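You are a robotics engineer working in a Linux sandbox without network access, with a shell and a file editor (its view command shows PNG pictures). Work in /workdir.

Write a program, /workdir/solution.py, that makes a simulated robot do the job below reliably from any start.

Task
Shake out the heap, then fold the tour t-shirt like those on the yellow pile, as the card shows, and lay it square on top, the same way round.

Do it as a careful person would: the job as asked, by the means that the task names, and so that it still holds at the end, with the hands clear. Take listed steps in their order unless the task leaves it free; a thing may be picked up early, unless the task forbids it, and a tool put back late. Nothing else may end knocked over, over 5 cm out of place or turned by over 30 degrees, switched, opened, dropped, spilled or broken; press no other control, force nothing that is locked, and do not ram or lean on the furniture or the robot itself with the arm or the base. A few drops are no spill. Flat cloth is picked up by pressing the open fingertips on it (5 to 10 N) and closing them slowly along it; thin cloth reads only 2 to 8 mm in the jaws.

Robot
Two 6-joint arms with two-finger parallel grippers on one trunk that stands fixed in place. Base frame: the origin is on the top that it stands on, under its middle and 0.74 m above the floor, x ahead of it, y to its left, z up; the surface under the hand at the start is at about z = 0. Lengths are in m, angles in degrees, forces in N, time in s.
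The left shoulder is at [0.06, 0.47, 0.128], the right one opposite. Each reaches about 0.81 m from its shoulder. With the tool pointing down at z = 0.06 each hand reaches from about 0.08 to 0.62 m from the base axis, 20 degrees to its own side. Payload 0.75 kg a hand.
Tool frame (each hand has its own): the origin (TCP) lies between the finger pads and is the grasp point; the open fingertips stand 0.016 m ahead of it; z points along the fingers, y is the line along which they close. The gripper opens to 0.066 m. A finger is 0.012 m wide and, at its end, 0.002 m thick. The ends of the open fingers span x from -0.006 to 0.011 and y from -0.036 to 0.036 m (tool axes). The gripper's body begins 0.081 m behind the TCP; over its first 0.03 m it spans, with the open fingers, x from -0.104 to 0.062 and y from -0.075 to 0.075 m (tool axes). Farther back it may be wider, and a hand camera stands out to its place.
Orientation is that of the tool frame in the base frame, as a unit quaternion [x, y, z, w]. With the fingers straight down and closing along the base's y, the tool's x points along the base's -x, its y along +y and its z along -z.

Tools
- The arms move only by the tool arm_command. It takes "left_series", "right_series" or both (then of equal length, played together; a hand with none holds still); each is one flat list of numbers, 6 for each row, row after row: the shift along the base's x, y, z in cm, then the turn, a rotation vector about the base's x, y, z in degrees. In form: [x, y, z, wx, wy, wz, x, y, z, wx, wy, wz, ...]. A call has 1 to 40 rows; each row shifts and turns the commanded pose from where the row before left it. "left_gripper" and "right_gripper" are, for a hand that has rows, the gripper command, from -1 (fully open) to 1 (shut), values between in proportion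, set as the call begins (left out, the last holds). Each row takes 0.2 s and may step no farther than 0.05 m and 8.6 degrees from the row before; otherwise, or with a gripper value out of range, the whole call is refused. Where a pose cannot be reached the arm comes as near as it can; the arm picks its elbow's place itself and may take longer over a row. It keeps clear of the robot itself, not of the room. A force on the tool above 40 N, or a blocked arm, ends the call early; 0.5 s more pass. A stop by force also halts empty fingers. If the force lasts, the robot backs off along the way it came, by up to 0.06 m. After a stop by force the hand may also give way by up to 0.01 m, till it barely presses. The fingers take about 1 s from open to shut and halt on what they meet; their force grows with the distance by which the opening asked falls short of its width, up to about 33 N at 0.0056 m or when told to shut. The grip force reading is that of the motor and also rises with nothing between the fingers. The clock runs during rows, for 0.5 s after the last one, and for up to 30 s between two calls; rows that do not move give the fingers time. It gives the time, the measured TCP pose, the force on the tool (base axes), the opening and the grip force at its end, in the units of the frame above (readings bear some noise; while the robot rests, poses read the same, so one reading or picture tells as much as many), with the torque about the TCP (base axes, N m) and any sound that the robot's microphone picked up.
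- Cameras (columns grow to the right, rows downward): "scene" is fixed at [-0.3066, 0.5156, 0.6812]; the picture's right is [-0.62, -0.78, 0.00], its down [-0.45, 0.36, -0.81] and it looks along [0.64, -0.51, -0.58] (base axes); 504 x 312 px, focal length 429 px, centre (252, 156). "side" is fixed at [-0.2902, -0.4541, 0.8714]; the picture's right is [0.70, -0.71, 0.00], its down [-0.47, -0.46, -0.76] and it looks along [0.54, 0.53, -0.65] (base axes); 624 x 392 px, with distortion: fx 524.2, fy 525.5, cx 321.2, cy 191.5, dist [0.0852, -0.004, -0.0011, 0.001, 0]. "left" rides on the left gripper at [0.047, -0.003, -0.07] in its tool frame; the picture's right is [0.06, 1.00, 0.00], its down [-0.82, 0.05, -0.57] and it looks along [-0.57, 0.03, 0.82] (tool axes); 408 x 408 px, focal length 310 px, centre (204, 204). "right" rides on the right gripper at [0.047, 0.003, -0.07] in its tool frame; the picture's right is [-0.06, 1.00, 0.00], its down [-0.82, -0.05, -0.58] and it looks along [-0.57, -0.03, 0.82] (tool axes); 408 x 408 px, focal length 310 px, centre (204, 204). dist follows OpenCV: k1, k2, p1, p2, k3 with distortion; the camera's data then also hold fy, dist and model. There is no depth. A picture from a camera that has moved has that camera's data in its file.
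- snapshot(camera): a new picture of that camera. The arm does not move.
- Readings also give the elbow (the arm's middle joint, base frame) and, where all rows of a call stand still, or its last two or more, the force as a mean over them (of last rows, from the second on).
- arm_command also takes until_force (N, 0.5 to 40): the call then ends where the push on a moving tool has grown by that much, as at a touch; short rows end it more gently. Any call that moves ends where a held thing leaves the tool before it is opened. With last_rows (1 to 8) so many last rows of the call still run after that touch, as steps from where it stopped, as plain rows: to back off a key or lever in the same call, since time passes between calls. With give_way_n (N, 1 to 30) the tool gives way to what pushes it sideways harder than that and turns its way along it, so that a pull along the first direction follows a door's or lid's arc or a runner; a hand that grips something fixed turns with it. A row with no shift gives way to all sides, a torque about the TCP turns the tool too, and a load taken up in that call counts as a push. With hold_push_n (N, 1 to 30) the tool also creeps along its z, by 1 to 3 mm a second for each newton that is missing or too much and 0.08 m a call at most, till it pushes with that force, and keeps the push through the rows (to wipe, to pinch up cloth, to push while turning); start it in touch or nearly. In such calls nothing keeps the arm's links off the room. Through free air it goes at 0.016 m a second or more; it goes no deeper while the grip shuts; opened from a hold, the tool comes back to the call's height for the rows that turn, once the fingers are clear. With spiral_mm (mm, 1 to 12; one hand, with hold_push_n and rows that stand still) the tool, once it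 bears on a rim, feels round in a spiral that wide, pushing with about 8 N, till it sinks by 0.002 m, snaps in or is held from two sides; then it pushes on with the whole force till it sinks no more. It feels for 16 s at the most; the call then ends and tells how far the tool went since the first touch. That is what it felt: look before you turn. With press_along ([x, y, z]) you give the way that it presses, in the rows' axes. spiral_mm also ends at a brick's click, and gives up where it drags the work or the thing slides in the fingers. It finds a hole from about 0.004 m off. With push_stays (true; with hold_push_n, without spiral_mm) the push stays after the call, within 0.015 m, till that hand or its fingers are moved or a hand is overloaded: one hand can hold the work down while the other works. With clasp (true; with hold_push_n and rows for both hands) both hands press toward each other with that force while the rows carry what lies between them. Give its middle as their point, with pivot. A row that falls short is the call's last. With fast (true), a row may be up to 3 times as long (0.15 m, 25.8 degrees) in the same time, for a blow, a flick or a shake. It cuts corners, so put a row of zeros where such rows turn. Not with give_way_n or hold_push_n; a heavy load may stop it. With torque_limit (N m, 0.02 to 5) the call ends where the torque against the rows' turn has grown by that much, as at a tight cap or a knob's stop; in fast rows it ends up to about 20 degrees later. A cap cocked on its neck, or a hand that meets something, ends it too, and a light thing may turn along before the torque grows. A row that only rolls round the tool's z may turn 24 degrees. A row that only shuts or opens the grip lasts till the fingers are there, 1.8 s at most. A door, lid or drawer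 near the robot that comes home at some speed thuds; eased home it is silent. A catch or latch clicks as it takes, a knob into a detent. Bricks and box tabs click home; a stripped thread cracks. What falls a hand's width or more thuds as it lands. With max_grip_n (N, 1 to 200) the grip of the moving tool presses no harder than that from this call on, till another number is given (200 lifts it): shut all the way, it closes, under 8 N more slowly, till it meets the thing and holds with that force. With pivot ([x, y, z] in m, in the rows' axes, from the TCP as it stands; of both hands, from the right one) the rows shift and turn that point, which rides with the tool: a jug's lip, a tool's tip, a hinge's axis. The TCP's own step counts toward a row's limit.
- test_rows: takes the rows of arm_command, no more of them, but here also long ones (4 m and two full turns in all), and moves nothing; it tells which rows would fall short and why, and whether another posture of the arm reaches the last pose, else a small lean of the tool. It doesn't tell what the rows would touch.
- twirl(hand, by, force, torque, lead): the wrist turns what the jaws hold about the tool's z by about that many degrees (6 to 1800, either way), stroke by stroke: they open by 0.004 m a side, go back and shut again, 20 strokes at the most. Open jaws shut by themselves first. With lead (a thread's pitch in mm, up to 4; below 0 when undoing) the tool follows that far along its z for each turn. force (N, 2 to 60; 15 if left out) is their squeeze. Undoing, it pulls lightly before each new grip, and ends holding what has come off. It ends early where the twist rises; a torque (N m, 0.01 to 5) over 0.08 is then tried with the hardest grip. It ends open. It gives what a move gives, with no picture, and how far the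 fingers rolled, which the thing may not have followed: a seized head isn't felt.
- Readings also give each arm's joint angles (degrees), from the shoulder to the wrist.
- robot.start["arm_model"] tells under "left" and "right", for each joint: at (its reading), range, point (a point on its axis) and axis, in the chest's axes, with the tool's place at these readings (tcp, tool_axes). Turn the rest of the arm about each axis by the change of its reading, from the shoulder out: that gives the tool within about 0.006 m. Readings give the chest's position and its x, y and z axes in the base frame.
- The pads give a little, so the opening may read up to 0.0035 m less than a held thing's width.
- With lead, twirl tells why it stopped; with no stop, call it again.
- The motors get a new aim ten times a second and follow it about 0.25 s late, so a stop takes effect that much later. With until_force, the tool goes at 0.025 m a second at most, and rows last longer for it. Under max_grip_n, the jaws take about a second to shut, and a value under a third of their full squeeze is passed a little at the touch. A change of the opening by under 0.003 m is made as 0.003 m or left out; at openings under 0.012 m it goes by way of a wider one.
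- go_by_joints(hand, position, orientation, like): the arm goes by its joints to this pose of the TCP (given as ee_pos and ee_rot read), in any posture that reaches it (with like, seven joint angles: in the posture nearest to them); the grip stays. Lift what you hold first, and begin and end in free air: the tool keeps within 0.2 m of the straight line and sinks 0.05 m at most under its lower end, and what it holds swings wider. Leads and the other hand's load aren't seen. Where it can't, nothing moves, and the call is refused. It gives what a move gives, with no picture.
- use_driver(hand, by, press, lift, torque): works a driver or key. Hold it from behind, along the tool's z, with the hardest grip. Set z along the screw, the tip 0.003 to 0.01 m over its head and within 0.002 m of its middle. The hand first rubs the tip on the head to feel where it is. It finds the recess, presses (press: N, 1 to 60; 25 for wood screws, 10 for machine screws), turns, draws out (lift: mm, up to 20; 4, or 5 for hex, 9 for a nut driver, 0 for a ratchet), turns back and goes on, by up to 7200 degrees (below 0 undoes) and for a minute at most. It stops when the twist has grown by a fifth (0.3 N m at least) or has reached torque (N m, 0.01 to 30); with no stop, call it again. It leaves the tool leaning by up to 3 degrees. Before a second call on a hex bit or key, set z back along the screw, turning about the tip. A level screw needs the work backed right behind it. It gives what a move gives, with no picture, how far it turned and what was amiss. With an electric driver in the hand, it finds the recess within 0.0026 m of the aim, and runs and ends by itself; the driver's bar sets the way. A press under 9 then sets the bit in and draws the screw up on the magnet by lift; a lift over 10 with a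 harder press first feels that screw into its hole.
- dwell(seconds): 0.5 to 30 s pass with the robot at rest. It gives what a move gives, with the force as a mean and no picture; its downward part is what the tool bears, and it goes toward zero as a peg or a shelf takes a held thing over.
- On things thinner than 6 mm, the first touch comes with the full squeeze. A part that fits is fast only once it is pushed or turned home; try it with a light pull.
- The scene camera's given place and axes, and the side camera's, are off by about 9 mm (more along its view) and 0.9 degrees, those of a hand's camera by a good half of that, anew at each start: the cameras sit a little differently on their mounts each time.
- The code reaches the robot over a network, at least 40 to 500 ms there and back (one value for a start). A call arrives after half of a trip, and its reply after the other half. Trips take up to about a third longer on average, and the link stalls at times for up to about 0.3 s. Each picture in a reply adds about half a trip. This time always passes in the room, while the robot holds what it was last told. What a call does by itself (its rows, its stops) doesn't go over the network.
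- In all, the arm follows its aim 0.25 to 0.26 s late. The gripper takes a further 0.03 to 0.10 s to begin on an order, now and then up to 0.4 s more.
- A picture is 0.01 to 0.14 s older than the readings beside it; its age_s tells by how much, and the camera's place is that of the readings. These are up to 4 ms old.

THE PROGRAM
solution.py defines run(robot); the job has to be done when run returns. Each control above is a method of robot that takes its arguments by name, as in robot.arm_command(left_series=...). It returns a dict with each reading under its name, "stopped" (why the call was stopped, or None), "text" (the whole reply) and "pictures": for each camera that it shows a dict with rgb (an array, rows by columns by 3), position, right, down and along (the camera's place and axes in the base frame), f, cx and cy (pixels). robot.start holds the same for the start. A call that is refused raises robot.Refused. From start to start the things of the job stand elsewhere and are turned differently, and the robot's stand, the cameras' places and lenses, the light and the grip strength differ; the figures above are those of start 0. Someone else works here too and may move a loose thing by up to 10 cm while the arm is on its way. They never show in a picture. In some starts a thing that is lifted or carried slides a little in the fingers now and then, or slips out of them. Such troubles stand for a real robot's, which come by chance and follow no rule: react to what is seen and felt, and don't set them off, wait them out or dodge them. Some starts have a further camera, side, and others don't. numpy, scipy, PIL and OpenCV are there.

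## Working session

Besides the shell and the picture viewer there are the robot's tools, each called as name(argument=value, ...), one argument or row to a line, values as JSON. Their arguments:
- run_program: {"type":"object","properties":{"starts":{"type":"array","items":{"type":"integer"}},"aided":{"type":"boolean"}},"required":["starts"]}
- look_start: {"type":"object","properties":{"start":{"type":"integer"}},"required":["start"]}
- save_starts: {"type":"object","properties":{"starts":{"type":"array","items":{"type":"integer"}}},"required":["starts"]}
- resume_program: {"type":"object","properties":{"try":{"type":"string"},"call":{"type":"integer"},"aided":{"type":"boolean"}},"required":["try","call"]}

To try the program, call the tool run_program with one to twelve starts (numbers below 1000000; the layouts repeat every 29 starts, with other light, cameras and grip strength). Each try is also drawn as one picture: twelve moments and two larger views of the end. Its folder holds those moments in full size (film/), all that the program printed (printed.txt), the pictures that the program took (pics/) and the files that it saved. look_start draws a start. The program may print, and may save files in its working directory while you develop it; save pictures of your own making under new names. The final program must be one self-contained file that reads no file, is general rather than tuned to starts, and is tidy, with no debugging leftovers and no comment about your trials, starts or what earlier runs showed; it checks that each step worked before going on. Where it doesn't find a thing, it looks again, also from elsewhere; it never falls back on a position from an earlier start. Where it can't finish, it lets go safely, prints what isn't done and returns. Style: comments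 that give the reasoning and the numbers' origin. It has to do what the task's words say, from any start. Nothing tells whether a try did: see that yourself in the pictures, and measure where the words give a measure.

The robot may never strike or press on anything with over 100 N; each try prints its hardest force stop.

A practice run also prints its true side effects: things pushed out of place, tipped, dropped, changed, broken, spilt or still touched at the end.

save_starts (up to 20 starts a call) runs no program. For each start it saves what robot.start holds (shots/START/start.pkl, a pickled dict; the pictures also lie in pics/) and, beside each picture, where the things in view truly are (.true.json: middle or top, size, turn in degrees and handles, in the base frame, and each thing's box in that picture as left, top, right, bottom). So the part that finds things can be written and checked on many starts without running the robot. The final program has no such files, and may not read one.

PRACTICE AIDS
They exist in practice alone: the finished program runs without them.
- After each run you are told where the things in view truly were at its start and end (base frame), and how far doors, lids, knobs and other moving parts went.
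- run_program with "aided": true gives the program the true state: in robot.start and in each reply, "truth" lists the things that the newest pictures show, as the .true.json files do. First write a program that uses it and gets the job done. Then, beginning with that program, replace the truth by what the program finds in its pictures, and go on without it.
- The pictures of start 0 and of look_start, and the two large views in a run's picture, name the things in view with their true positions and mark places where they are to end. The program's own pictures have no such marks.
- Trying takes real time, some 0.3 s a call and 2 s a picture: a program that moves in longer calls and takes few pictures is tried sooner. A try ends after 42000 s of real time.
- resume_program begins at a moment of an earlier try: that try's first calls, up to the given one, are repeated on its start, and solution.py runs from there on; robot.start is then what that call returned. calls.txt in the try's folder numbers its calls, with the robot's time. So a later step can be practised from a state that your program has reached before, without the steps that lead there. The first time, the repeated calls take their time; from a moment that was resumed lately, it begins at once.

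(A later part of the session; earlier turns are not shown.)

```bash
cd /workdir; cat src/10_kin.py src/20_cam.py
```

```text
import itertools

import cv2
import numpy as np
from scipy.spatial import cKDTree
from scipy.spatial.transform import Rotation

HANDS = ("left", "right")
OTHER = {"left": "right", "right": "left"}
UP = np.array([0.0, 0.0, 1.0])


class Trouble(Exception):
    """A step did not have the effect that it should have had."""


class Missed(Trouble):
    """A pinch did not take what it was meant to; the shirt still lies as it lay."""


def retried(step, choices=range(3)):
    """Run a step with one choice after the other, as long as its pinch misses."""
    for choice in choices[:-1]:
        try:
            return step(choice)
        except Missed:
            continue
    return step(choices[-1])


# ---------------------------------------------------------------- geometry

def rx(deg):
    c, s = np.cos(np.radians(deg)), np.sin(np.radians(deg))
    return np.array([[1, 0, 0], [0, c, -s], [0, s, c]])


def ry(deg):
    c, s = np.cos(np.radians(deg)), np.sin(np.radians(deg))
    return np.array([[c, 0, s], [0, 1, 0], [-s, 0, c]])


def rz(deg):
    c, s = np.cos(np.radians(deg)), np.sin(np.radians(deg))
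    return np.array([[c, -s, 0], [s, c, 0], [0, 0, 1]])


def turn(vector):
    """Rotation matrix of a rotation vector in degrees."""
    return cv2.Rodrigues(np.radians(np.asarray(vector, float)))[0]


def turn_vector(matrix):
    return Rotation.from_matrix(matrix).as_rotvec(degrees=True)


def unit(v):
    v = np.asarray(v, float)
    return v / np.maximum(np.linalg.norm(v, axis=-1, keepdims=True), 1e-12)


def length(v):
    return np.linalg.norm(v, axis=-1)


def heading(v):
    return np.degrees(np.arctan2(v[1], v[0]))


def toward(deg):
    return rz(deg)[:2, 0]


def wrap(deg):
    return (deg + 180) % 360 - 180


def at(xy, z):
    return np.array([xy[0], xy[1], z], float)


# -------------------------------------------------------------- kinematics
# Link lengths, the upper arm's crank angle and the joint ranges are those of
# robot.start["arm_model"], less its third joint, which is locked. The elbow
# alone has less room than given there: it folds to 153 degrees.

SHOULDER = {"left": np.array([0.06, 0.47, 0.128]), "right": np.array([0.06, -0.47, 0.128])}
UPPER_ARM, FOREARM, HAND, CRANK = 0.3059, 0.300, 0.1997, 11.25
JOINT_LOW = np.array([-175.0, -104, 2, -175, -105, -175])
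JOINT_HIGH = np.array([175.0, 70, 153, 175, 126, 175])
FLANGE = np.array([[0.0, 0, 1], [0, 1, 0], [-1, 0, 0]])
TIP = 0.016          # the fingertips stand this far ahead of the TCP
FULL_OPENING = 0.066


def links(hand, q):
    """Elbow, wrist, TCP and tool axes at the joint angles q (right-handed on both arms)."""
    fore = rz(q[0]) @ ry(q[1] + q[2] - 90)
    elbow = SHOULDER[hand] + rz(q[0]) @ ry(q[1] + CRANK)[:, 2] * UPPER_ARM
    wrist = elbow + fore[:, 0] * FOREARM
    axes = fore @ rx(q[3]) @ ry(q[4]) @ rx(q[5]) @ FLANGE
    return elbow, wrist, wrist + axes[:, 2] * HAND, axes


def joints(hand, pos, axes):
    """Joint angles for a pose, elbow up and wrist bent forward; beyond reach, the arm is straight."""
    w = pos - axes[:, 2] * HAND - SHOULDER[hand]
    d = np.clip(length(w), 0.05, UPPER_ARM + FOREARM - 1e-6)
    raised = np.arccos((UPPER_ARM**2 + d * d - FOREARM**2) / (2 * UPPER_ARM * d))
    shoulder = np.degrees(np.arctan2(length(w[:2]), w[2]) - raised) - CRANK
    elbow = np.degrees(np.arccos((d * d - UPPER_ARM**2 - FOREARM**2) / (2 * UPPER_ARM * FOREARM))) + CRANK
    m = (rz(heading(w)) @ ry(shoulder + elbow - 90)).T @ axes @ FLANGE.T
    wrist = [np.arctan2(m[1, 0], -m[2, 0]), np.arccos(np.clip(m[0, 0], -1, 1)), np.arctan2(m[0, 1], m[0, 2])]
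    return np.array([heading(w), shoulder, elbow, *np.degrees(wrist)])


# A pose is [x, y, z, out, side, roll]: the TCP, how far the fingers lean from straight down
# (away from the shoulder, and to the left of that) and their roll; at roll 0 they close across
# the arm's own upright plane. Straight lines between such poses never wind the wrist up.

DOWN = ry(90) @ FLANGE
WRIST_REACH = UPPER_ARM + FOREARM - 0.018     # a quite straight elbow follows badly
WRIST_NEAR = 0.216      # with the elbow folded to 3 degrees from its stop


def place(point, out=0.0, side=0.0, roll=0.0):
    return np.r_[point, out, side, roll].astype(float)


def bearing(hand, point):
    return heading(np.asarray(point)[:2] - SHOULDER[hand][:2])


def axes_of(hand, pose):
    return rz(bearing(hand, pose)) @ turn((pose[4], -pose[3], 0)) @ DOWN @ rz(pose[5])


def pose_of(hand, pos, axes):
    local = rz(-bearing(hand, pos)) @ axes
    lean = unit(np.cross(-UP, local[:, 2])) * np.degrees(np.arccos(np.clip(-local[2, 2], -1, 1)))
    return place(pos, -lean[1], lean[0], heading((DOWN.T @ turn(-lean) @ local)[:, 0]))


def beyond(hand, pose, count=6):
    """How far a pose is out of reach in metres; a degree past the range of the first joints counts 1 mm."""
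    axes = axes_of(hand, pose)
    q = joints(hand, pose[:3], axes)
    past = np.maximum(JOINT_LOW + 3 - q, q - JOINT_HIGH + 3)[:count].max()
    return max(length(pose[:3] - axes[:, 2] * HAND - SHOULDER[hand]) - WRIST_REACH, past / 1000, 0)


def cramped(hand, pose):
    """Whether the fingers point out so far that the wrist is too near the shoulder, or nearly straight."""
    axes, outward = axes_of(hand, pose), pose[:3] - SHOULDER[hand]
    wrist, q = outward - axes[:, 2] * HAND, joints(hand, pose[:3], axes)
    return length(wrist) < WRIST_NEAR or wrist[:2] @ unit(outward[:2]) < 0.055 or q[4] * np.cos(np.radians(q[3])) < 18


def eased(hand, pose):
    """The pose, leaning as much out or in as its place calls for, rolled within range, or else drawn in."""
    pose = np.array(pose, float)
    while beyond(hand, pose, 5) > 0 and not cramped(hand, pose):
        pose[3] += 1
    while cramped(hand, pose) and pose[3] > -50:
        pose[3] -= 1
    rolled = pose[5] + wrap(joints(hand, pose[:3], axes_of(hand, pose))[5] - pose[5])
    pose[5] += np.clip(rolled, -170, 170) - rolled
    for _ in range(25):
        if beyond(hand, pose, 5) == 0:
            break
        pose[:3] -= 0.004 * unit(pose[:3] - axes_of(hand, pose)[:, 2] * HAND - SHOULDER[hand])
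    return pose
# ----------------------------------------------------------------- cameras

# The hand cameras' nominal place and axes (right, down, along) in the tool frame.
MOUNT = {hand: (np.array([0.047, -0.003 * s, -0.070]), rz(-3.46 * s) @ ry(-35.07) @ rz(90))
         for hand, s in (("left", 1), ("right", -1))}

# Maps of the table top: rows run toward -x, columns toward -y, over all that the hands reach.
CELL = 0.002
MAP_CORNER = np.array([0.76, 0.70])
MAP_SHAPE = (440, 640)


def map_xy(cells):
    """Table coordinates of map cells given as (column, row)."""
    return MAP_CORNER - CELL * np.asarray(cells, float)[..., ::-1]


def map_cell(xy):
    return ((MAP_CORNER - np.asarray(xy, float)[..., :2]) / CELL)[..., ::-1]


class Picture:
    """A picture without lens distortion, with the pose of its camera as given and as corrected."""

    def __init__(self, name, data, opening=FULL_OPENING):
        self.name, self.opening = name, opening
        # Pixel centres lie at whole numbers here, so the given centre moves by half a pixel.
        self.lens = np.array([[data["f"], 0, data["cx"] - 0.5],
                              [0, data.get("fy", data["f"]), data["cy"] - 0.5], [0, 0, 1]])
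        self.rgb = np.ascontiguousarray(data["rgb"], dtype=np.uint8)
        if data.get("dist") is not None:
            self.rgb = cv2.undistort(self.rgb, self.lens, np.asarray(data["dist"], float))
        u, _, vt = np.linalg.svd(np.column_stack([data["right"], data["down"], data["along"]]))
        self.given = np.asarray(data["position"], float), u @ vt
        self.pos, self.axes = self.given

    def project(self, points):
        p = (np.asarray(points) - self.pos) @ self.axes @ self.lens.T
        return p[..., :2] / np.maximum(p[..., 2:], 1e-4)

    def rays(self, pixels):
        p = (np.asarray(pixels, float) - self.lens[:2, 2]) / np.diag(self.lens)[:2]
        return p @ self.axes[:, :2].T + self.axes[:, 2]

    def on_plane(self, pixels, point=(0, 0, 0), normal=UP):
        d = self.rays(pixels)
        return self.pos + d * ((point - self.pos) @ normal / (d @ normal))[..., None]

    def onto(self, image, origin, column_step, row_step, shape):
        """The image as it falls on a plane in the room; nothing from behind the camera."""
        h = self.lens @ self.axes.T @ np.column_stack([column_step, row_step, origin - self.pos])
        out = cv2.warpPerspective(image, h, shape[::-1], flags=cv2.INTER_LINEAR | cv2.WARP_INVERSE_MAP)
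        out[h[2, 0] * np.arange(shape[1]) + h[2, 1] * np.arange(shape[0])[:, None] + h[2, 2] < 0.02] = 0
        return out

    def on_map(self, image, z=0.0):
        return self.onto(image, at(MAP_CORNER, z), (0, -CELL, 0), (-CELL, 0, 0), MAP_SHAPE)


def blur(image, sigma):
    return cv2.GaussianBlur(np.asarray(image, np.float32), (0, 0), sigma)


def disc(radius):
    return cv2.getStructuringElement(cv2.MORPH_ELLIPSE, (2 * radius + 1, 2 * radius + 1))


def grow(mask, radius):
    return cv2.dilate(mask.astype(np.uint8), disc(radius)) > 0


def shrink(mask, radius):
    return cv2.erode(mask.astype(np.uint8), disc(radius)) > 0


def grain(picture):
    """The wood's grain as a map of even contrast, and where bare wood is seen."""
    top = picture.on_map(picture.rgb).astype(np.float32) + 1
    soft = blur(top, 1)
    saturation = 1 - soft[..., 2] / soft[..., 0]
    # Robot, card and floor are grey; of the rest, the wood is the least saturated large part.
    wood = (saturation > 0.25) & (soft[..., 0] > 50)
    if wood.any():
        wood &= abs(saturation - np.percentile(saturation[wood], 35)) < 0.1
    wood = shrink(wood, 3).astype(np.float32)
    shade = np.log(top[..., 1] + top[..., 2] + top[..., 0]) * wood
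    band = (blur(shade, 0.9) / (blur(wood, 0.9) + 1e-3) - blur(shade, 4) / (blur(wood, 4) + 1e-3)) * wood
    return band / np.sqrt(cv2.blur(band * band, (27, 27)) + 1e-5), wood


def grain_matches(first, second, search, most=40, half=24):
    """Table points in two grain maps that show the same patch of wood, search cells apart at most."""
    shared = cv2.blur(first[1] * second[1], (2 * half, 2 * half))
    edge = half + search
    spots = np.argwhere(shared[edge:-edge:half, edge:-edge:half] > 0.75) * half + edge
    found = []
    for r, c in spots[np.linspace(0, len(spots) - 1, min(most, len(spots))).astype(int)]:
        score = cv2.matchTemplate(second[0][r - edge:r + edge, c - edge:c + edge],
                                  first[0][r - half:r + half, c - half:c + half], cv2.TM_CCOEFF_NORMED)
        i, j = np.unravel_index(score.argmax(), score.shape)
        if score[i, j] > 0.5 and 0 < min(i, j) and max(i, j) < 2 * search:
            peak = [0.5 * (s[0] - s[2]) / (s[0] - 2 * s[1] + s[2] - 1e-9)
                    for s in (score[i, j - 1:j + 2], score[i - 1:i + 2, j])]
            found.append([at(map_xy((c, r)), 0), at(map_xy(np.array([c + j, r + i]) - search + peak), 0)])
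    return np.array(found).reshape(-1, 2, 3)


def table_point_slopes(picture, pixels):
    """Table points under pixels, and their change with the camera's shift (m) and turn (degrees)."""
    points = picture.on_plane(pixels)
    arm = points - picture.pos
    moved = np.concatenate([np.broadcast_to(np.eye(3), (len(arm), 3, 3)),
                            np.radians(np.cross(np.eye(3), arm[:, None]))], axis=1)
    slopes = moved[..., :2] - moved[..., 2:] * (arm[:, None, :2] / arm[:, None, 2:])
    return points[:, :2], slopes.transpose(0, 2, 1)


def fingertip_pixels(pictures):
    """For each open finger, the innermost column and the topmost row of its dark outline."""
    red = np.median([p.rgb[..., 0] for p in pictures], axis=0).astype(np.float32)
    # Open fingers come in from both sides at mid height and leave the middle free.
    level = (np.median(red[100:180, 140:270]) + np.median(red[190:230, np.r_[15:45, 363:393]])) / 2
    parts = cv2.connectedComponents((cv2.resize(red, None, fx=4, fy=4) < level).astype(np.uint8))[1]
    found = []
    for sign, column in ((1, 30), (-1, 378)):
        v, u = (np.array(np.nonzero(parts == parts[4 * 205, 4 * column])) + 0.5) / 4 - 0.5
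        found += [sign * np.sort(sign * u)[-20:].mean(), np.sort(v)[:20].mean()]
    return np.array(found)


class Calibration:
    """What is off in the arms' readings and the cameras' mounts, found from the wood's grain.

    All cameras see the same table top, so all their maps of it have to agree. The
    unknowns of an arm are its joints' zeros, a shift of the whole arm and its
    camera's mount; those of a fixed camera are its shift and turn. Their spreads (degrees
    and metres) follow the tolerances in the robot's description.
    """
    ARM_SPREAD = np.r_[0.4, 0.25, 0.25, 2.5, 1.5, 1.5, [0.0015] * 3, [0.005] * 3, [0.4] * 3]
    FIXED_SPREAD = np.r_[[0.007] * 3, [0.7] * 3]
    PLAY = np.r_[[0.0005] * 3, [0.1] * 3]     # what is left over in any one hand picture

    def __init__(self, names):
        self.errors = {n: np.zeros(len(self.ARM_SPREAD) if n in HANDS else 6) for n in names}

    def true_tool(self, hand, pos, axes, e=None):
        """Where the tool truly is when it reads pos and axes."""
        e = self.errors[hand] if e is None else e
        q = joints(hand, pos, axes)
        true_pos, true_axes = links(hand, q + e[:6])[2:]
        return pos + true_pos - links(hand, q)[2] + e[6:9], true_axes

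    def reading_for(self, hand, pos, axes):
        """What the tool has to read in order to be truly at pos and axes."""
        read_pos, read_axes = pos, axes
        for _ in range(2):
            got_pos, got_axes = self.true_tool(hand, read_pos, read_axes)
            read_pos, read_axes = read_pos + pos - got_pos, axes @ got_axes.T @ read_axes
        return read_pos, read_axes

    def mount(self, hand, e=None):
        e = self.errors[hand] if e is None else e
        return MOUNT[hand][0] + e[9:12], turn(e[12:]) @ MOUNT[hand][1]

    def camera(self, picture, e=None):
        e = self.errors[picture.name] if e is None else e
        pos, axes = picture.given
        if picture.name not in HANDS:
            return pos + e[:3], turn(e[3:]) @ axes
        tool = axes @ MOUNT[picture.name][1].T
        pos, tool = self.true_tool(picture.name, pos - tool @ MOUNT[picture.name][0], tool, e)
        offset, axes = self.mount(picture.name, e)
        return pos + tool @ offset, tool @ axes

    def correct(self, picture):
        picture.pos, picture.axes = self.camera(picture)
        return picture

    def tip_pixels(self, picture, e):
        """What fingertip_pixels should give: the two corners of each finger's 12 mm wide end."""
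        offset, axes = self.mount(picture.name, e)
        corners = np.array([[x, y * FULL_OPENING / 2, TIP] for y in (-1, 1) for x in (-0.004, 0.008)])
        p = (corners - offset) @ axes @ picture.lens.T
        return p[[0, 1, 2, 3], [0, 1, 0, 1]] / p[:, 2]

    def fit(self, pictures):
        """Adjust all unknowns to the pictures; returns the number of matches and their median miss."""
        tips = {h: fingertip_pixels([p for p in pictures if p.name == h]) for h in HANDS}
        play = np.zeros((len(pictures), 6))
        # 6 degrees seen from 0.4 m are 21 cells; once roughly fitted, a short search is safer.
        for search in (22, 6):
            maps = [grain(p) for p in pictures]
            pairs = []
            for i, first in enumerate(pictures):
                for j, second in enumerate(pictures[:i]):
                    m = grain_matches(maps[i], maps[j], search)
                    if len(m) > 2:
                        pairs.append((i, first.project(m[:, 0]), j, second.project(m[:, 1])))
            if not pairs:
                return 0, np.inf
            for tolerance in np.geomspace(search * CELL / 2, 0.001, 5):
                misses = self.improve(pictures, pairs, tips, play, tolerance)
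        return len(misses), float(np.median(misses))

    def improve(self, pictures, pairs, tips, play, tolerance):
        """One Gauss-Newton step, in which matches that miss by more than the tolerance count little."""
        names, n = list(self.errors), 6 * len(pictures)
        ends = n + np.cumsum([len(self.errors[k]) for k in names])
        part = {k: slice(end - len(self.errors[k]), end) for k, end in zip(names, ends)}
        spread = np.concatenate([self.PLAY * (1 if p.name in HANDS else 0.01) for p in pictures]
                                + [self.ARM_SPREAD if k in HANDS else self.FIXED_SPREAD for k in names])
        chain = np.eye(n, len(spread)) * spread    # camera poses by unknowns, in units of their spread
        for i, p in enumerate(pictures):
            pos, axes = self.camera(p)
            moved = [self.camera(p, self.errors[p.name] + d) for d in np.diag(0.1 * spread[part[p.name]])]
            chain[6 * i:6 * i + 6, part[p.name]] = 10 * np.hstack(
                [[m[0] - pos for m in moved], turn_vector([m[1] @ axes.T for m in moved])]).T
        normal, pull, misses = np.zeros((n, n)), np.zeros(n), []
        for i, first, j, second in pairs:
            (a, da), (b, db) = table_point_slopes(pictures[i], first), table_point_slopes(pictures[j], second)
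            misses += list(length(a - b))
            weight = 1 / np.hypot(tolerance, length(a - b))
            slopes = (np.concatenate([da, -db], axis=2) * weight[:, None, None]).reshape(-1, 12)
            index = np.r_[6 * i:6 * i + 6, 6 * j:6 * j + 6]
            normal[np.ix_(index, index)] += slopes.T @ slopes
            pull[index] += slopes.T @ ((a - b) * weight[:, None]).ravel()
        state = np.concatenate([play.ravel()] + [self.errors[k] for k in names]) / spread
        normal, pull = chain.T @ normal @ chain + np.eye(len(state)), chain.T @ pull + state
        for hand in HANDS:
            p, e = next(p for p in pictures if p.name == hand), self.errors[hand]
            now = self.tip_pixels(p, e)
            slopes = 10 * np.array([self.tip_pixels(p, e + d) - now for d in np.diag(0.1 * self.ARM_SPREAD)]).T
            if abs(now - tips[hand]).max() < 60:    # farther off than any mount: not the fingers
                normal[part[hand], part[hand]] += slopes.T @ slopes / 4
                pull[part[hand]] += slopes.T @ (now - tips[hand]) / 4
        state = (state - np.linalg.solve(normal, pull)) * spread
        play[:] = state[:n].reshape(-1, 6)
        self.errors = {k: state[part[k]] for k in names}
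        for p, rest in zip(pictures, play):
            pos, axes = self.camera(p)
            p.pos, p.axes = pos + rest[:3], turn(rest[3:]) @ axes
        return misses
```

```bash
cd /workdir; cat src/30_arms.py
```

```text
# -------------------------------------------------------------------- room

class Room:
    """What the arms have to keep clear of: card, pile, table, the cameras' post and each other."""
    MARGIN = 0.012
    # Balls (x, y, z, radius in tool axes) that fill the gripper's extents as described.
    GRIPPER = np.array([[0, -0.053, -0.098, 0.022], [0, 0.053, -0.098, 0.022], [0.037, 0, -0.1, 0.025],
                        [-0.078, 0, -0.103, 0.027], [-0.04, 0, -0.108, 0.03], [0, 0, -0.115, 0.037],
                        [0, 0, -0.16, 0.037], [0, -0.035, -0.045, 0.016], [0, 0.035, -0.045, 0.016]])
    POST, POST_FOOT, ARM_FOOT = 0.025, 0.05, 0.095      # radii
    # Small steps of a pose that count alike: leaning is preferred to leaving the place.
    STEPS = np.diag([0.0005, 0.0005, 0, 1, 1, 0])[[0, 1, 3, 4]]

    def __init__(self, solid=((9.0, 9.0, 0.0),)):
        self.solid = cKDTree(solid)

    def balls(self, hand, pose):
        axes = axes_of(hand, pose)
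        elbow, wrist = links(hand, joints(hand, pose[:3], axes))[:2]
        return (np.vstack([pose[:3] + self.GRIPPER[:, :3] @ axes.T, np.linspace(wrist, elbow, 10)]),
                np.r_[self.GRIPPER[:, 3], np.full(10, 0.035)])

    def gap(self, poses):
        """The least clearance of one or both arms; the fingertips themselves may touch."""
        balls = {h: self.balls(h, p) for h, p in poses.items()}
        gaps = []
        for hand, (points, radii) in balls.items():
            post = length(points[:, :2]) - np.where(points[:, 2] < 0.08, self.POST_FOOT, self.POST)
            foot = np.where(points[:, 2] < 0.19, length(points[:, :2] - SHOULDER[hand][:2]) - self.ARM_FOOT, 1)
            gaps.append((np.min([post, foot, points[:, 2], self.solid.query(points)[0]], axis=0) - radii).min())
        return min(*gaps, self.between(*balls.values()))

    @staticmethod
    def between(first, second=None):
        return (length(first[0][:, None] - second[0]) - first[1][:, None] - second[1]).min() if second else np.inf

    def cleared(self, poses, movable):
        """The poses, with those of the movable hands leaned and shifted till they are in reach and clear."""
        poses = {h: eased(h, p) if h in movable else p for h, p in poses.items()}
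        for _ in range(12):
            gap = self.gap(poses)
            if gap > self.MARGIN - 0.002:
                break
            gains = np.array([[self.gap({**poses, h: eased(h, poses[h] + s)}) - gap for s in self.STEPS]
                              for h in movable])
            if not gains.any():
                break
            steps = gains * min((self.MARGIN - gap) / (gains**2).sum(), 8 / abs(gains).max())
            poses.update({h: eased(h, poses[h] + s @ self.STEPS) for h, s in zip(movable, steps)})
        return poses


# -------------------------------------------------------------------- arms

ROW = 0.2                           # seconds
PLAIN_ROW, FAST_ROW = (0.049, 8.4), (0.147, 25.0)     # a little under the limits of a row
BRISK, CALM, GENTLE = 0.45, 0.24, 0.12    # speeds in m/s


class Arms:
    """Both arms, with the poses that they were last sent to, all in true (calibrated) terms."""

    def __init__(self, robot):
        self.robot, self.reply = robot, robot.start
        self.calibration = Calibration(set(robot.start["pictures"]) | set(HANDS))
        self.room = Room()
        self.opening = {h: robot.start[h + "_width"] for h in HANDS}
        self.aim, self.pose = {}, {}
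        self.take_readings()

    def take_readings(self):
        """After a stop the robot aims at where its hands are, and so must the next rows."""
        self.aim = {h: (np.array(self.reply[h + "_ee_pos"], float),
                        Rotation.from_quat(self.reply[h + "_ee_rot"]).as_matrix()) for h in HANDS}
        self.update_poses()

    def update_poses(self):
        self.pose = {h: pose_of(h, *self.calibration.true_tool(h, *self.aim[h])) for h in HANDS}

    def width(self, hand):
        return self.reply[hand + "_width"]

    def holds(self, hand):
        """Empty shut jaws read 0, and cloth in them 2 mm or more."""
        return self.opening[hand] == 0 and self.width(hand) > 0.0007

    def move(self):
        return Move(self)

    def play(self, paths, openings):
        """Run one row for each pose of the paths; returns why the robot stopped, if it did."""
        moving = [h for h in HANDS if h in openings or np.ptp(paths[h], axis=0).any()]
        aims = {h: [self.aim[h]] + [self.calibration.reading_for(h, p[:3], axes_of(h, p)) for p in paths[h][1:]]
                for h in moving or HANDS}
        rows = np.array([[np.r_[b[0] - a[0], turn_vector(b[1] @ a[1].T)] for a, b in zip(aim, aim[1:])]
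                         for aim in aims.values()])
        steps = np.stack([length(rows[..., :3]), length(rows[..., 3:])], axis=-1).max(axis=0)
        options = {"fast": True} if (steps > PLAIN_ROW).any() else {}
        parts = np.maximum(np.ceil((steps / FAST_ROW).max(axis=1)), 1).astype(int)
        rows = np.repeat(rows / parts[:, None], parts, axis=1) * [100, 100, 100, 1, 1, 1]
        options.update({h + "_gripper": 1 - 2 * w / FULL_OPENING for h, w in openings.items()})
        self.opening.update(openings)
        text = ""
        for first in range(0, rows.shape[1], 40):
            series = {h + "_series": r[first:first + 40].ravel().round(4).tolist() for h, r in zip(aims, rows)}
            self.reply = self.robot.arm_command(**series, **options)
            text += self.reply["text"]
            if self.reply["stopped"]:
                self.take_readings()
                return self.reply["stopped"]
        for hand in aims:
            self.aim[hand], self.pose[hand] = aims[hand][-1], paths[hand][-1]
            if hand + " hand out of reach" in text:
                self.anchor(hand)
        return None

    def anchor(self, hand):
        """A row that falls short shifts all that follow it; a move by joints sets the aim right again."""
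        pos, axes = self.aim[hand]
        try:
            self.reply = self.robot.go_by_joints(
                hand=hand, position=pos.tolist(), orientation=Rotation.from_matrix(axes).as_quat().tolist(),
                like=list(self.reply[hand + "_joint angles"]))
        except self.robot.Refused:
            self.take_readings()


class Move:
    """Legs of a movement of both hands, gathered so that they run without a halt between them."""

    def __init__(self, arms):
        self.arms = arms
        self.paths = {h: [arms.pose[h]] for h in HANDS}
        self.last = dict(arms.pose)

    def to(self, goals, speed=BRISK, rows=None):
        """A straight leg to a pose, or to a point with the fingers as they are, for each hand named."""
        room, named = self.arms.room, list(goals)
        self.last.update({h: np.r_[g, self.last[h][len(g):]] for h, g in goals.items()})
        first = {h: path[-1] for h, path in self.paths.items()}
        final = room.cleared({**first, **{h: self.last[h] for h in named}}, named)
        steps = {h: final[h] - first[h] for h in HANDS}
        if rows is None:
            rows = max(int(np.ceil(max(length(s[:3]) / (speed * ROW), length(s[3:]) / 21, 0.1)))
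                       for s in steps.values())
        for k in range(1, rows + 1):
            poses = room.cleared({h: first[h] + steps[h] * k / rows for h in HANDS}, named)
            for hand in HANDS:
                self.paths[hand].append(poses[hand])
        return self

    def straight(self, goals, rows):
        """A leg to poses that are known to be in reach and clear, which are kept to exactly."""
        for hand, path in self.paths.items():
            path += list(np.linspace(path[-1], goals.get(hand, path[-1]), rows + 1)[1:])
        self.last.update(goals)
        return self

    def by(self, shift, hands=HANDS, speed=BRISK, rows=None):
        return self.to({h: self.last[h][:3] + shift for h in hands}, speed, rows)

    def wait(self, seconds):
        for path in self.paths.values():
            path += [path[-1]] * round(seconds / ROW)
        return self

    def run(self, openings=None):
        return self.arms.play(self.paths, openings or {})


def fingertips(axes, opening):
    """The corners of both fingers' ends, from the TCP."""
    return np.array([[x, y * opening / 2, TIP] for x in (-0.004, 0.008) for y in (-1, 1)]) @ axes.T


def touching(hand, point, axes, opening):
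    """The pose with the middle between the fingertips over a point and the lowest of them at its height."""
    tips = fingertips(axes, opening)
    return pose_of(hand, point - at(tips.mean(axis=0), tips[:, 2].min()), axes)


def raised(poses, height):
    return {h: p + [0, 0, height, 0, 0, 0] for h, p in poses.items()}


def viewing(hand, point, target, roll):
    """The pose at point, near the roll given, that shows the target just clear of the fingertips."""
    offset, camera = MOUNT[hand]
    axes = axes_of(hand, place(point, roll=roll))
    for _ in range(3):
        sight = unit(target - point - axes @ offset)
        axes = turn(np.degrees(np.cross(axes @ camera @ unit((0, -0.2, 1)), sight))) @ axes
    pose = pose_of(hand, point, axes)
    pose[5] = roll
    return pose
```

```bash
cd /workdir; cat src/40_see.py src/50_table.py
```

```text
# ------------------------------------------------------------------ seeing

GRID = map_xy(np.indices(MAP_SHAPE)[::-1].transpose(1, 2, 0))     # table coordinates of all map cells
NORMAL_WEIGHT = 0.015     # when outlines are compared, 10 degrees between them count as 2.6 mm


def yellowness(rgb):
    """Log of green over blue, which shade leaves alone: grey 0, wood near 0.4, the shirts over 0.7."""
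    soft = blur(rgb, 0.7) + 6
    return np.log(soft[..., 1] / soft[..., 2])


def polygon(corners):
    mask = np.zeros(MAP_SHAPE, np.uint8)
    cv2.fillPoly(mask, [np.round(map_cell(corners) * 16).astype(np.int32)], 1, shift=4)
    return mask > 0


def patches(mask):
    """The connected parts of a mask with their holes filled, largest first."""
    outlines = cv2.findContours(mask.astype(np.uint8), cv2.RETR_EXTERNAL, cv2.CHAIN_APPROX_NONE)[0]
    return [cv2.drawContours(np.zeros(mask.shape, np.uint8), [c], 0, 1, -1) > 0
            for c in sorted(outlines, key=cv2.contourArea, reverse=True)[:6] if cv2.contourArea(c) > 12]


def area(mask):
    return mask.sum() * CELL**2


def distance_to(mask):
    return cv2.distanceTransform((~mask).astype(np.uint8), cv2.DIST_L2, 5) * CELL


def sample(image, xy):
    """A map's values at table points."""
    cells = np.clip(np.round(map_cell(xy)).astype(int), 0, np.subtract(MAP_SHAPE[::-1], 1))
    return image[cells[..., 1], cells[..., 0]]


class Eyes:
    """Takes pictures and tells cloth from wood in them."""

    def __init__(self, arms):
        self.arms = arms
        self.fixed = [n for n in arms.robot.start["pictures"] if n not in HANDS]
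        self.wood = {}

    def snap(self, *names):
        shots = [Picture(n, self.arms.robot.snapshot(camera=n)["pictures"][n]) for n in names]
        return [self.arms.calibration.correct(p) for p in shots]

    def learn_wood(self, pictures):
        """Each camera has its own colour cast: take the commonest tint within the arms' reach."""
        near = length(GRID - (0.3, 0.0)) < 0.33
        for name in {p.name for p in pictures}:
            tints = np.concatenate([p.on_map(yellowness(p.rgb))[near] for p in pictures if p.name == name])
            counts, edges = np.histogram(tints, np.arange(0.24, 0.6, 0.02))
            self.wood[name] = edges[counts.argmax()] + 0.01

    def excess(self, picture):
        return yellowness(picture.rgb) - self.wood[picture.name]

    def top(self, pictures, z=0.003):
        return Top([(p, self.excess(p)) for p in pictures], z)

    def prints(self, picture, z):
        """Pixels of the round prints in a picture: holes in the yellow that are 8 cm across."""
        outlines, nesting = cv2.findContours((self.excess(picture) > 0.1).astype(np.uint8),
                                             cv2.RETR_CCOMP, cv2.CHAIN_APPROX_NONE)
        found = []
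        for k, outline in enumerate(outlines):
            if nesting[0, k, 3] >= 0 and len(outline) > 30:
                rim = picture.on_plane(outline[:, 0], UP * z)[:, :2].astype(np.float32)
                centre, radius = cv2.minEnclosingCircle(rim)
                if 0.03 < radius < 0.055 and cv2.contourArea(rim) > 0.65 * np.pi * radius**2:
                    moments = cv2.moments(rim)
                    found.append(picture.project(at((moments["m10"], moments["m01"]), 0) / moments["m00"] + UP * z))
        return found


class Top:
    """The table from above, put together from pictures as if all in them lay at the height z."""

    def __init__(self, views, z):
        total, tint = np.full(MAP_SHAPE, 1e-6, np.float32), np.zeros(MAP_SHAPE, np.float32)
        self.rgb = np.zeros(MAP_SHAPE + (3,), np.float32)
        self.bare = np.zeros(MAP_SHAPE, bool)
        for picture, excess in views:
            # Robot, card and print are greyer than wood; their blurred rims would pass for wood.
            clear = picture.on_map(shrink(excess > -0.11, 3).astype(np.float32), z) > 0.99
            here = picture.on_map(excess, z)
            self.bare |= clear & (here < 0.1)
            # The steepest view counts by far the most, as it shifts raised cloth the least.
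            weight = clear * np.exp(-5 * length(GRID - picture.pos[:2]) / picture.pos[2]).astype(np.float32)
            total += weight
            tint += weight * here
            self.rgb += weight[..., None] * picture.on_map(picture.rgb, z)
        self.seen = total > 2e-6
        self.rgb /= total[..., None]
        self.bare = grow(shrink(self.bare, 1), 1)
        self.yellow = (tint / total > 0.19) & ~self.bare     # halfway between wood and cloth

    def cloth_at(self, xy):
        for mask in patches(self.yellow):
            if sample(mask, xy):
                return Patch(mask, self)
        raise Trouble("no cloth is seen round the print")


class Patch:
    """A piece of cloth seen from above: its mask, and its outline with the outward normals."""

    def __init__(self, mask, top):
        self.mask, self.top = mask, top
        found = cv2.findContours(mask.astype(np.uint8), cv2.RETR_EXTERNAL, cv2.CHAIN_APPROX_NONE)[0]
        cells = max(found, key=len)[:, 0]
        self.outline = map_xy(cells)
        normals = unit(sample(np.dstack(np.gradient(blur(mask, 2))), self.outline))
        # Where something hides the cloth, the mask's outline is not the cloth's edge.
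        true = sample(grow(top.bare, 3), self.outline)
        self.edge, self.normals = (self.outline + normals * CELL / 2)[true], normals[true]
        self.points = GRID[mask]
        self.centre = self.points.mean(axis=0)
        self.search = cKDTree(np.c_[self.edge, NORMAL_WEIGHT * self.normals])

    def tip_toward(self, direction, near=None, within=np.inf):
        """The point that sticks out farthest in a direction, of those near a place."""
        points = self.outline if near is None else self.outline[length(self.outline - near) < within]
        return points[np.argmax(points @ direction)] if len(points) else None

    def farthest_from(self, xy):
        return self.outline[np.argmax(length(self.outline - xy))]

    def nearest_to(self, xy):
        return self.outline[np.argmin(length(self.outline - xy))]

    def outward_at(self, tip):
        """The heading in which a corner points."""
        near = length(self.points - tip)
        return heading(tip - self.points[near < near.min() + 0.05].mean(axis=0))

    def squareness(self, tip):
        """1 for a square corner, less for a bunched or a blunt one; its rounded tip makes 90 degrees look like 98."""
        ring = np.array([toward(a) for a in range(0, 360, 4)])
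        angles = np.array([4 * sample(self.mask, tip + r * ring).sum() for r in (0.025, 0.05)])
        return (np.minimum(angles, 98) / np.maximum(angles, 98)).min()


class Lie:
    """How a flat thing lies: its origin and the heading of its v axis; u runs to the right of v."""

    def __init__(self, origin, way):
        self.origin, self.way = np.asarray(origin, float), way
        self.axes = rz(way - 90)[:2, :2]

    def place(self, uv):
        return self.origin + np.asarray(uv) @ self.axes.T

    def local(self, xy):
        return (np.asarray(xy) - self.origin) @ self.axes


class Outline:
    """Points of a flat thing's edge with their outward normals, in its own axes."""

    def __init__(self, points, normals):
        self.points, self.normals = np.array(points), np.array(normals)

    def misses(self, lie, patch):
        """For each point of the outline, how far the nearest edge point is, and which it is."""
        return patch.search.query(np.c_[lie.place(self.points), NORMAL_WEIGHT * self.normals @ lie.axes.T])

    def agreement(self, lie, patch):
        """For each point of the outline, from 0 to 1 how well the patch's edge follows it."""
        return np.exp(-(self.misses(lie, patch)[0] / 0.008)**2)

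    def refined(self, lie, patch, tolerances=(0.02, 0.014, 0.01, 0.01, 0.008, 0.008)):
        """The lie, moved step by step onto the parts of the edge that are near."""
        for tolerance in tolerances:
            miss, nearest = self.misses(lie, patch)
            weight = np.exp(-(miss / tolerance)**2)
            slopes = np.c_[self.normals, (self.points[:, ::-1] * (-1, 1) * self.normals).sum(axis=1)]
            off = ((lie.local(patch.edge[nearest]) - self.points) * self.normals).sum(axis=1)
            step = np.linalg.solve(slopes.T * weight @ slopes + np.diag([1, 1, 0.02]), slopes.T * weight @ off)
            lie = Lie(lie.place(step[:2]), lie.way + np.degrees(step[2]))
        return lie


class Shape(Outline):
    """A symmetric outline, given by the corners of its right half from the bottom up."""
    SPACING = 0.005

    def __init__(self, half):
        self.corners = np.vstack([half, np.array(half)[::-1] * (-1, 1)])
        points, normals, telling = [], [], []
        for a, b in zip(self.corners, np.roll(self.corners, -1, axis=0)):
            n = max(round(length(b - a) / self.SPACING), 1)
            points += [a + (b - a) * (k + 0.5) / n for k in range(n)]
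            normals += [unit((b - a)[::-1] * (1, -1))] * n
            telling += [min(np.sqrt(20 / n), 1)] * n      # any fold could pass for a long straight side
        super().__init__(points, normals)
        self.telling = np.array(telling)

    def matched(self, lie, patch, weights=1.0):
        """The length of outline that the patch's edge follows."""
        return (weights * self.agreement(lie, patch)).sum() * self.SPACING

    def likeness(self, lie, patch):
        """What speaks for a lie, less what speaks against it: a part folded over stays inside the outline."""
        outside = distance_to(polygon(lie.place(self.corners)))[patch.mask]
        return self.matched(lie, patch, self.telling) - 15 * area(outside > 0.012) - 1.5 * outside.max()

    def fitted(self, patch, ways):
        """The lie, of about these headings, that matches most of the edge.

        Each edge point votes for where the shape's middle would be if it were
        a point of the shape with the same normal.
        """
        middle, found = self.points.mean(axis=0), []
        points, normals = patch.edge[::3], patch.normals[::3]
        bins = np.arange(-0.24, 0.241, 0.008)
        for way in ways:
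            axes = Lie((0, 0), way).axes
            i, j = np.nonzero(normals @ axes @ self.normals.T > 0.97)
            votes = points[i] - (self.points[j] - middle) @ axes.T - patch.centre
            counts = blur(np.histogram2d(*votes.T, bins=(bins, bins), weights=self.telling[j])[0], 0.7)
            peak = bins[list(np.unravel_index(counts.argmax(), counts.shape))] + 0.004
            found.append((counts.max(), Lie(patch.centre + peak - axes @ middle, way)))
        best = [self.refined(lie, patch) for _, lie in sorted(found, key=lambda f: -f[0])[:30]]
        return max(best, key=lambda lie: self.likeness(lie, patch))


class Oblong:
    """A folded shirt seen from above, measured along its own middle line; its origin is its lower end."""

    def __init__(self, patch, way):
        self.patch, self.lie = patch, Lie(patch.centre, way)
        for _ in range(3):
            u, v = self.lie.local(patch.points).T
            low, high = np.percentile(v, (0.3, 99.7))
            self.length = high - low + CELL
            # The ends are left out: the corners of hem and shoulders are rounded or slant.
            self.stations = np.linspace(0.1, 0.9, 9) * (self.length - 0.04) + 0.02
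            sides = np.array([np.percentile(u[abs(v - low - s) < 0.008], (0, 100)) for s in self.stations])
            slope, middle = np.polyfit(self.stations, sides.mean(axis=1), 1)
            self.lie = Lie(self.lie.place((middle, low - CELL / 2)), self.lie.way - np.degrees(np.arctan(slope)))
        self.widths = sides[:, 1] - sides[:, 0] + CELL

    def ends_at(self, across):
        """Where the cloth begins and ends along a line that lies so far from the middle line."""
        u, v = self.lie.local(self.patch.points).T
        near = abs(u - across)
        return np.percentile(v[near < near.min() + 0.008], (0, 100)) + (-CELL / 2, CELL / 2)
# ---------------------------------------------------------- shirt and table

# The flat shirt in metres, as measured from above: u across from the middle, v up from the hem.
HEM, SLEEVE, SEAM = np.array([0.168, 0.0]), np.array([0.271, 0.365]), np.array([0.165, 0.437])
SHIRT_LENGTH = 0.472
COLLAR = [(0.063, SHIRT_LENGTH), (0.025, 0.459)]
SHIRT = Shape([HEM, (0.168, 0.285), (0.218, 0.272), SLEEVE, SEAM, *COLLAR])
PRINT = np.array([0.0, 0.318])


class Pile:
    """The folded shirts: how the top one lies (v toward its collar), its size and its height."""

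    def __init__(self, eyes, pictures):
        self.label = self.find_label(eyes, pictures)
        if self.label is None:
            raise Trouble("the pile's print is not seen")
        self.height = self.label[2]
        patch = eyes.top(pictures, self.height).cloth_at(self.label)
        centre, sides, angle = cv2.minAreaRect(patch.outline.astype(np.float32))
        # The print sits toward the fold, away from the collar.
        quarter = max(range(4), key=lambda k: toward(angle + 90 * k) @ (centre - self.label[:2]))
        self.length, self.width = sides[quarter % 2], sides[1 - quarter % 2]
        # The corners are rounded, so the sides lie some 3 mm inside the rectangle round them.
        u, v = self.width / 2 - 0.004, self.length / 2 - 0.003
        self.lie = Shape([(u, -v), (u, v)]).refined(Lie(centre, angle + 90 * quarter), patch)

    @staticmethod
    def find_label(eyes, pictures):
        """The point, 1.5 to 12 cm above the table, at which most sight lines to a print meet, or None."""
        lines = [(p.pos, unit(p.rays(pixel))) for p in pictures for pixel in eyes.prints(p, 0.04)]
        origins, rays = np.reshape(lines, (-1, 2, 3)).transpose(1, 0, 2)
        across = np.eye(3) - rays[:, :, None] * rays[:, None]

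        def meeting(used):
            return np.linalg.solve(across[used].sum(axis=0), np.einsum("kij,kj->i", across[used], origins[used]))

        points = [meeting([i, j]) for i in range(len(rays)) for j in range(i) if rays[i] @ rays[j] < 0.98]
        groups = [length(np.einsum("kij,kj->ki", across, p - origins)) < 0.005 for p in points if 0.015 < p[2] < 0.12]
        return meeting(max(groups, key=sum)) if max(map(sum, groups), default=0) > 1 else None

    def mask(self, margin):
        return polygon(self.lie.place(np.array([[1, 1], [1, -1], [-1, -1], [-1, 1]])
                                      * (self.width / 2 + margin, self.length / 2 + margin)))


class Table:
    """Where the table is free, and the place on it at which the shirt can lie flat."""

    def __init__(self, pile, top):
        self.pile, self.top = pile, top
        free = top.seen.copy()
        for mask in patches(top.yellow):
            free |= mask
        free = shrink(grow(free, 6), 4) & ~pile.mask(0.006)
        self.space = distance_to(~free) - distance_to(free)
        # What hides the wood beyond the work area is the card, which leans back by 20 degrees.
        card = ~free & ~pile.mask(0.02) & (GRID[..., 0] > 0.4) & (abs(GRID[..., 1]) < 0.4)
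        foot = GRID[::4, ::4][card[::4, ::4]]
        self.room = Room([at(p + (0.34 * z, 0), z) for z in np.arange(0, 0.28, 0.018) for p in foot]
                         + [at(p, pile.height) for p in GRID[::4, ::4][pile.mask(0)[::4, ::4]]])
        self.layout = self.find_layout()

    def find_layout(self):
        """The hem goes toward the right arm, which has to reach its corners, the sleeves to the left arm."""
        origins = np.mgrid[0.16:0.36:0.005, -0.12:0.1:0.005].reshape(2, -1).T
        found = []
        for way in range(74, 107, 4):
            points = origins[:, None] + Lie((0, 0), way).place(SHIRT.points[::2])
            spare = sample(self.space, points).min(axis=1)
            worth = np.minimum(spare, 0.025) + 0.2 * np.minimum(spare, 0.05) - 0.1 * origins[:, 1] - abs(way - 92) / 3000
            found.append((worth.max(), Lie(origins[worth.argmax()], way)))
        return max(found, key=lambda f: f[0])[1]
```

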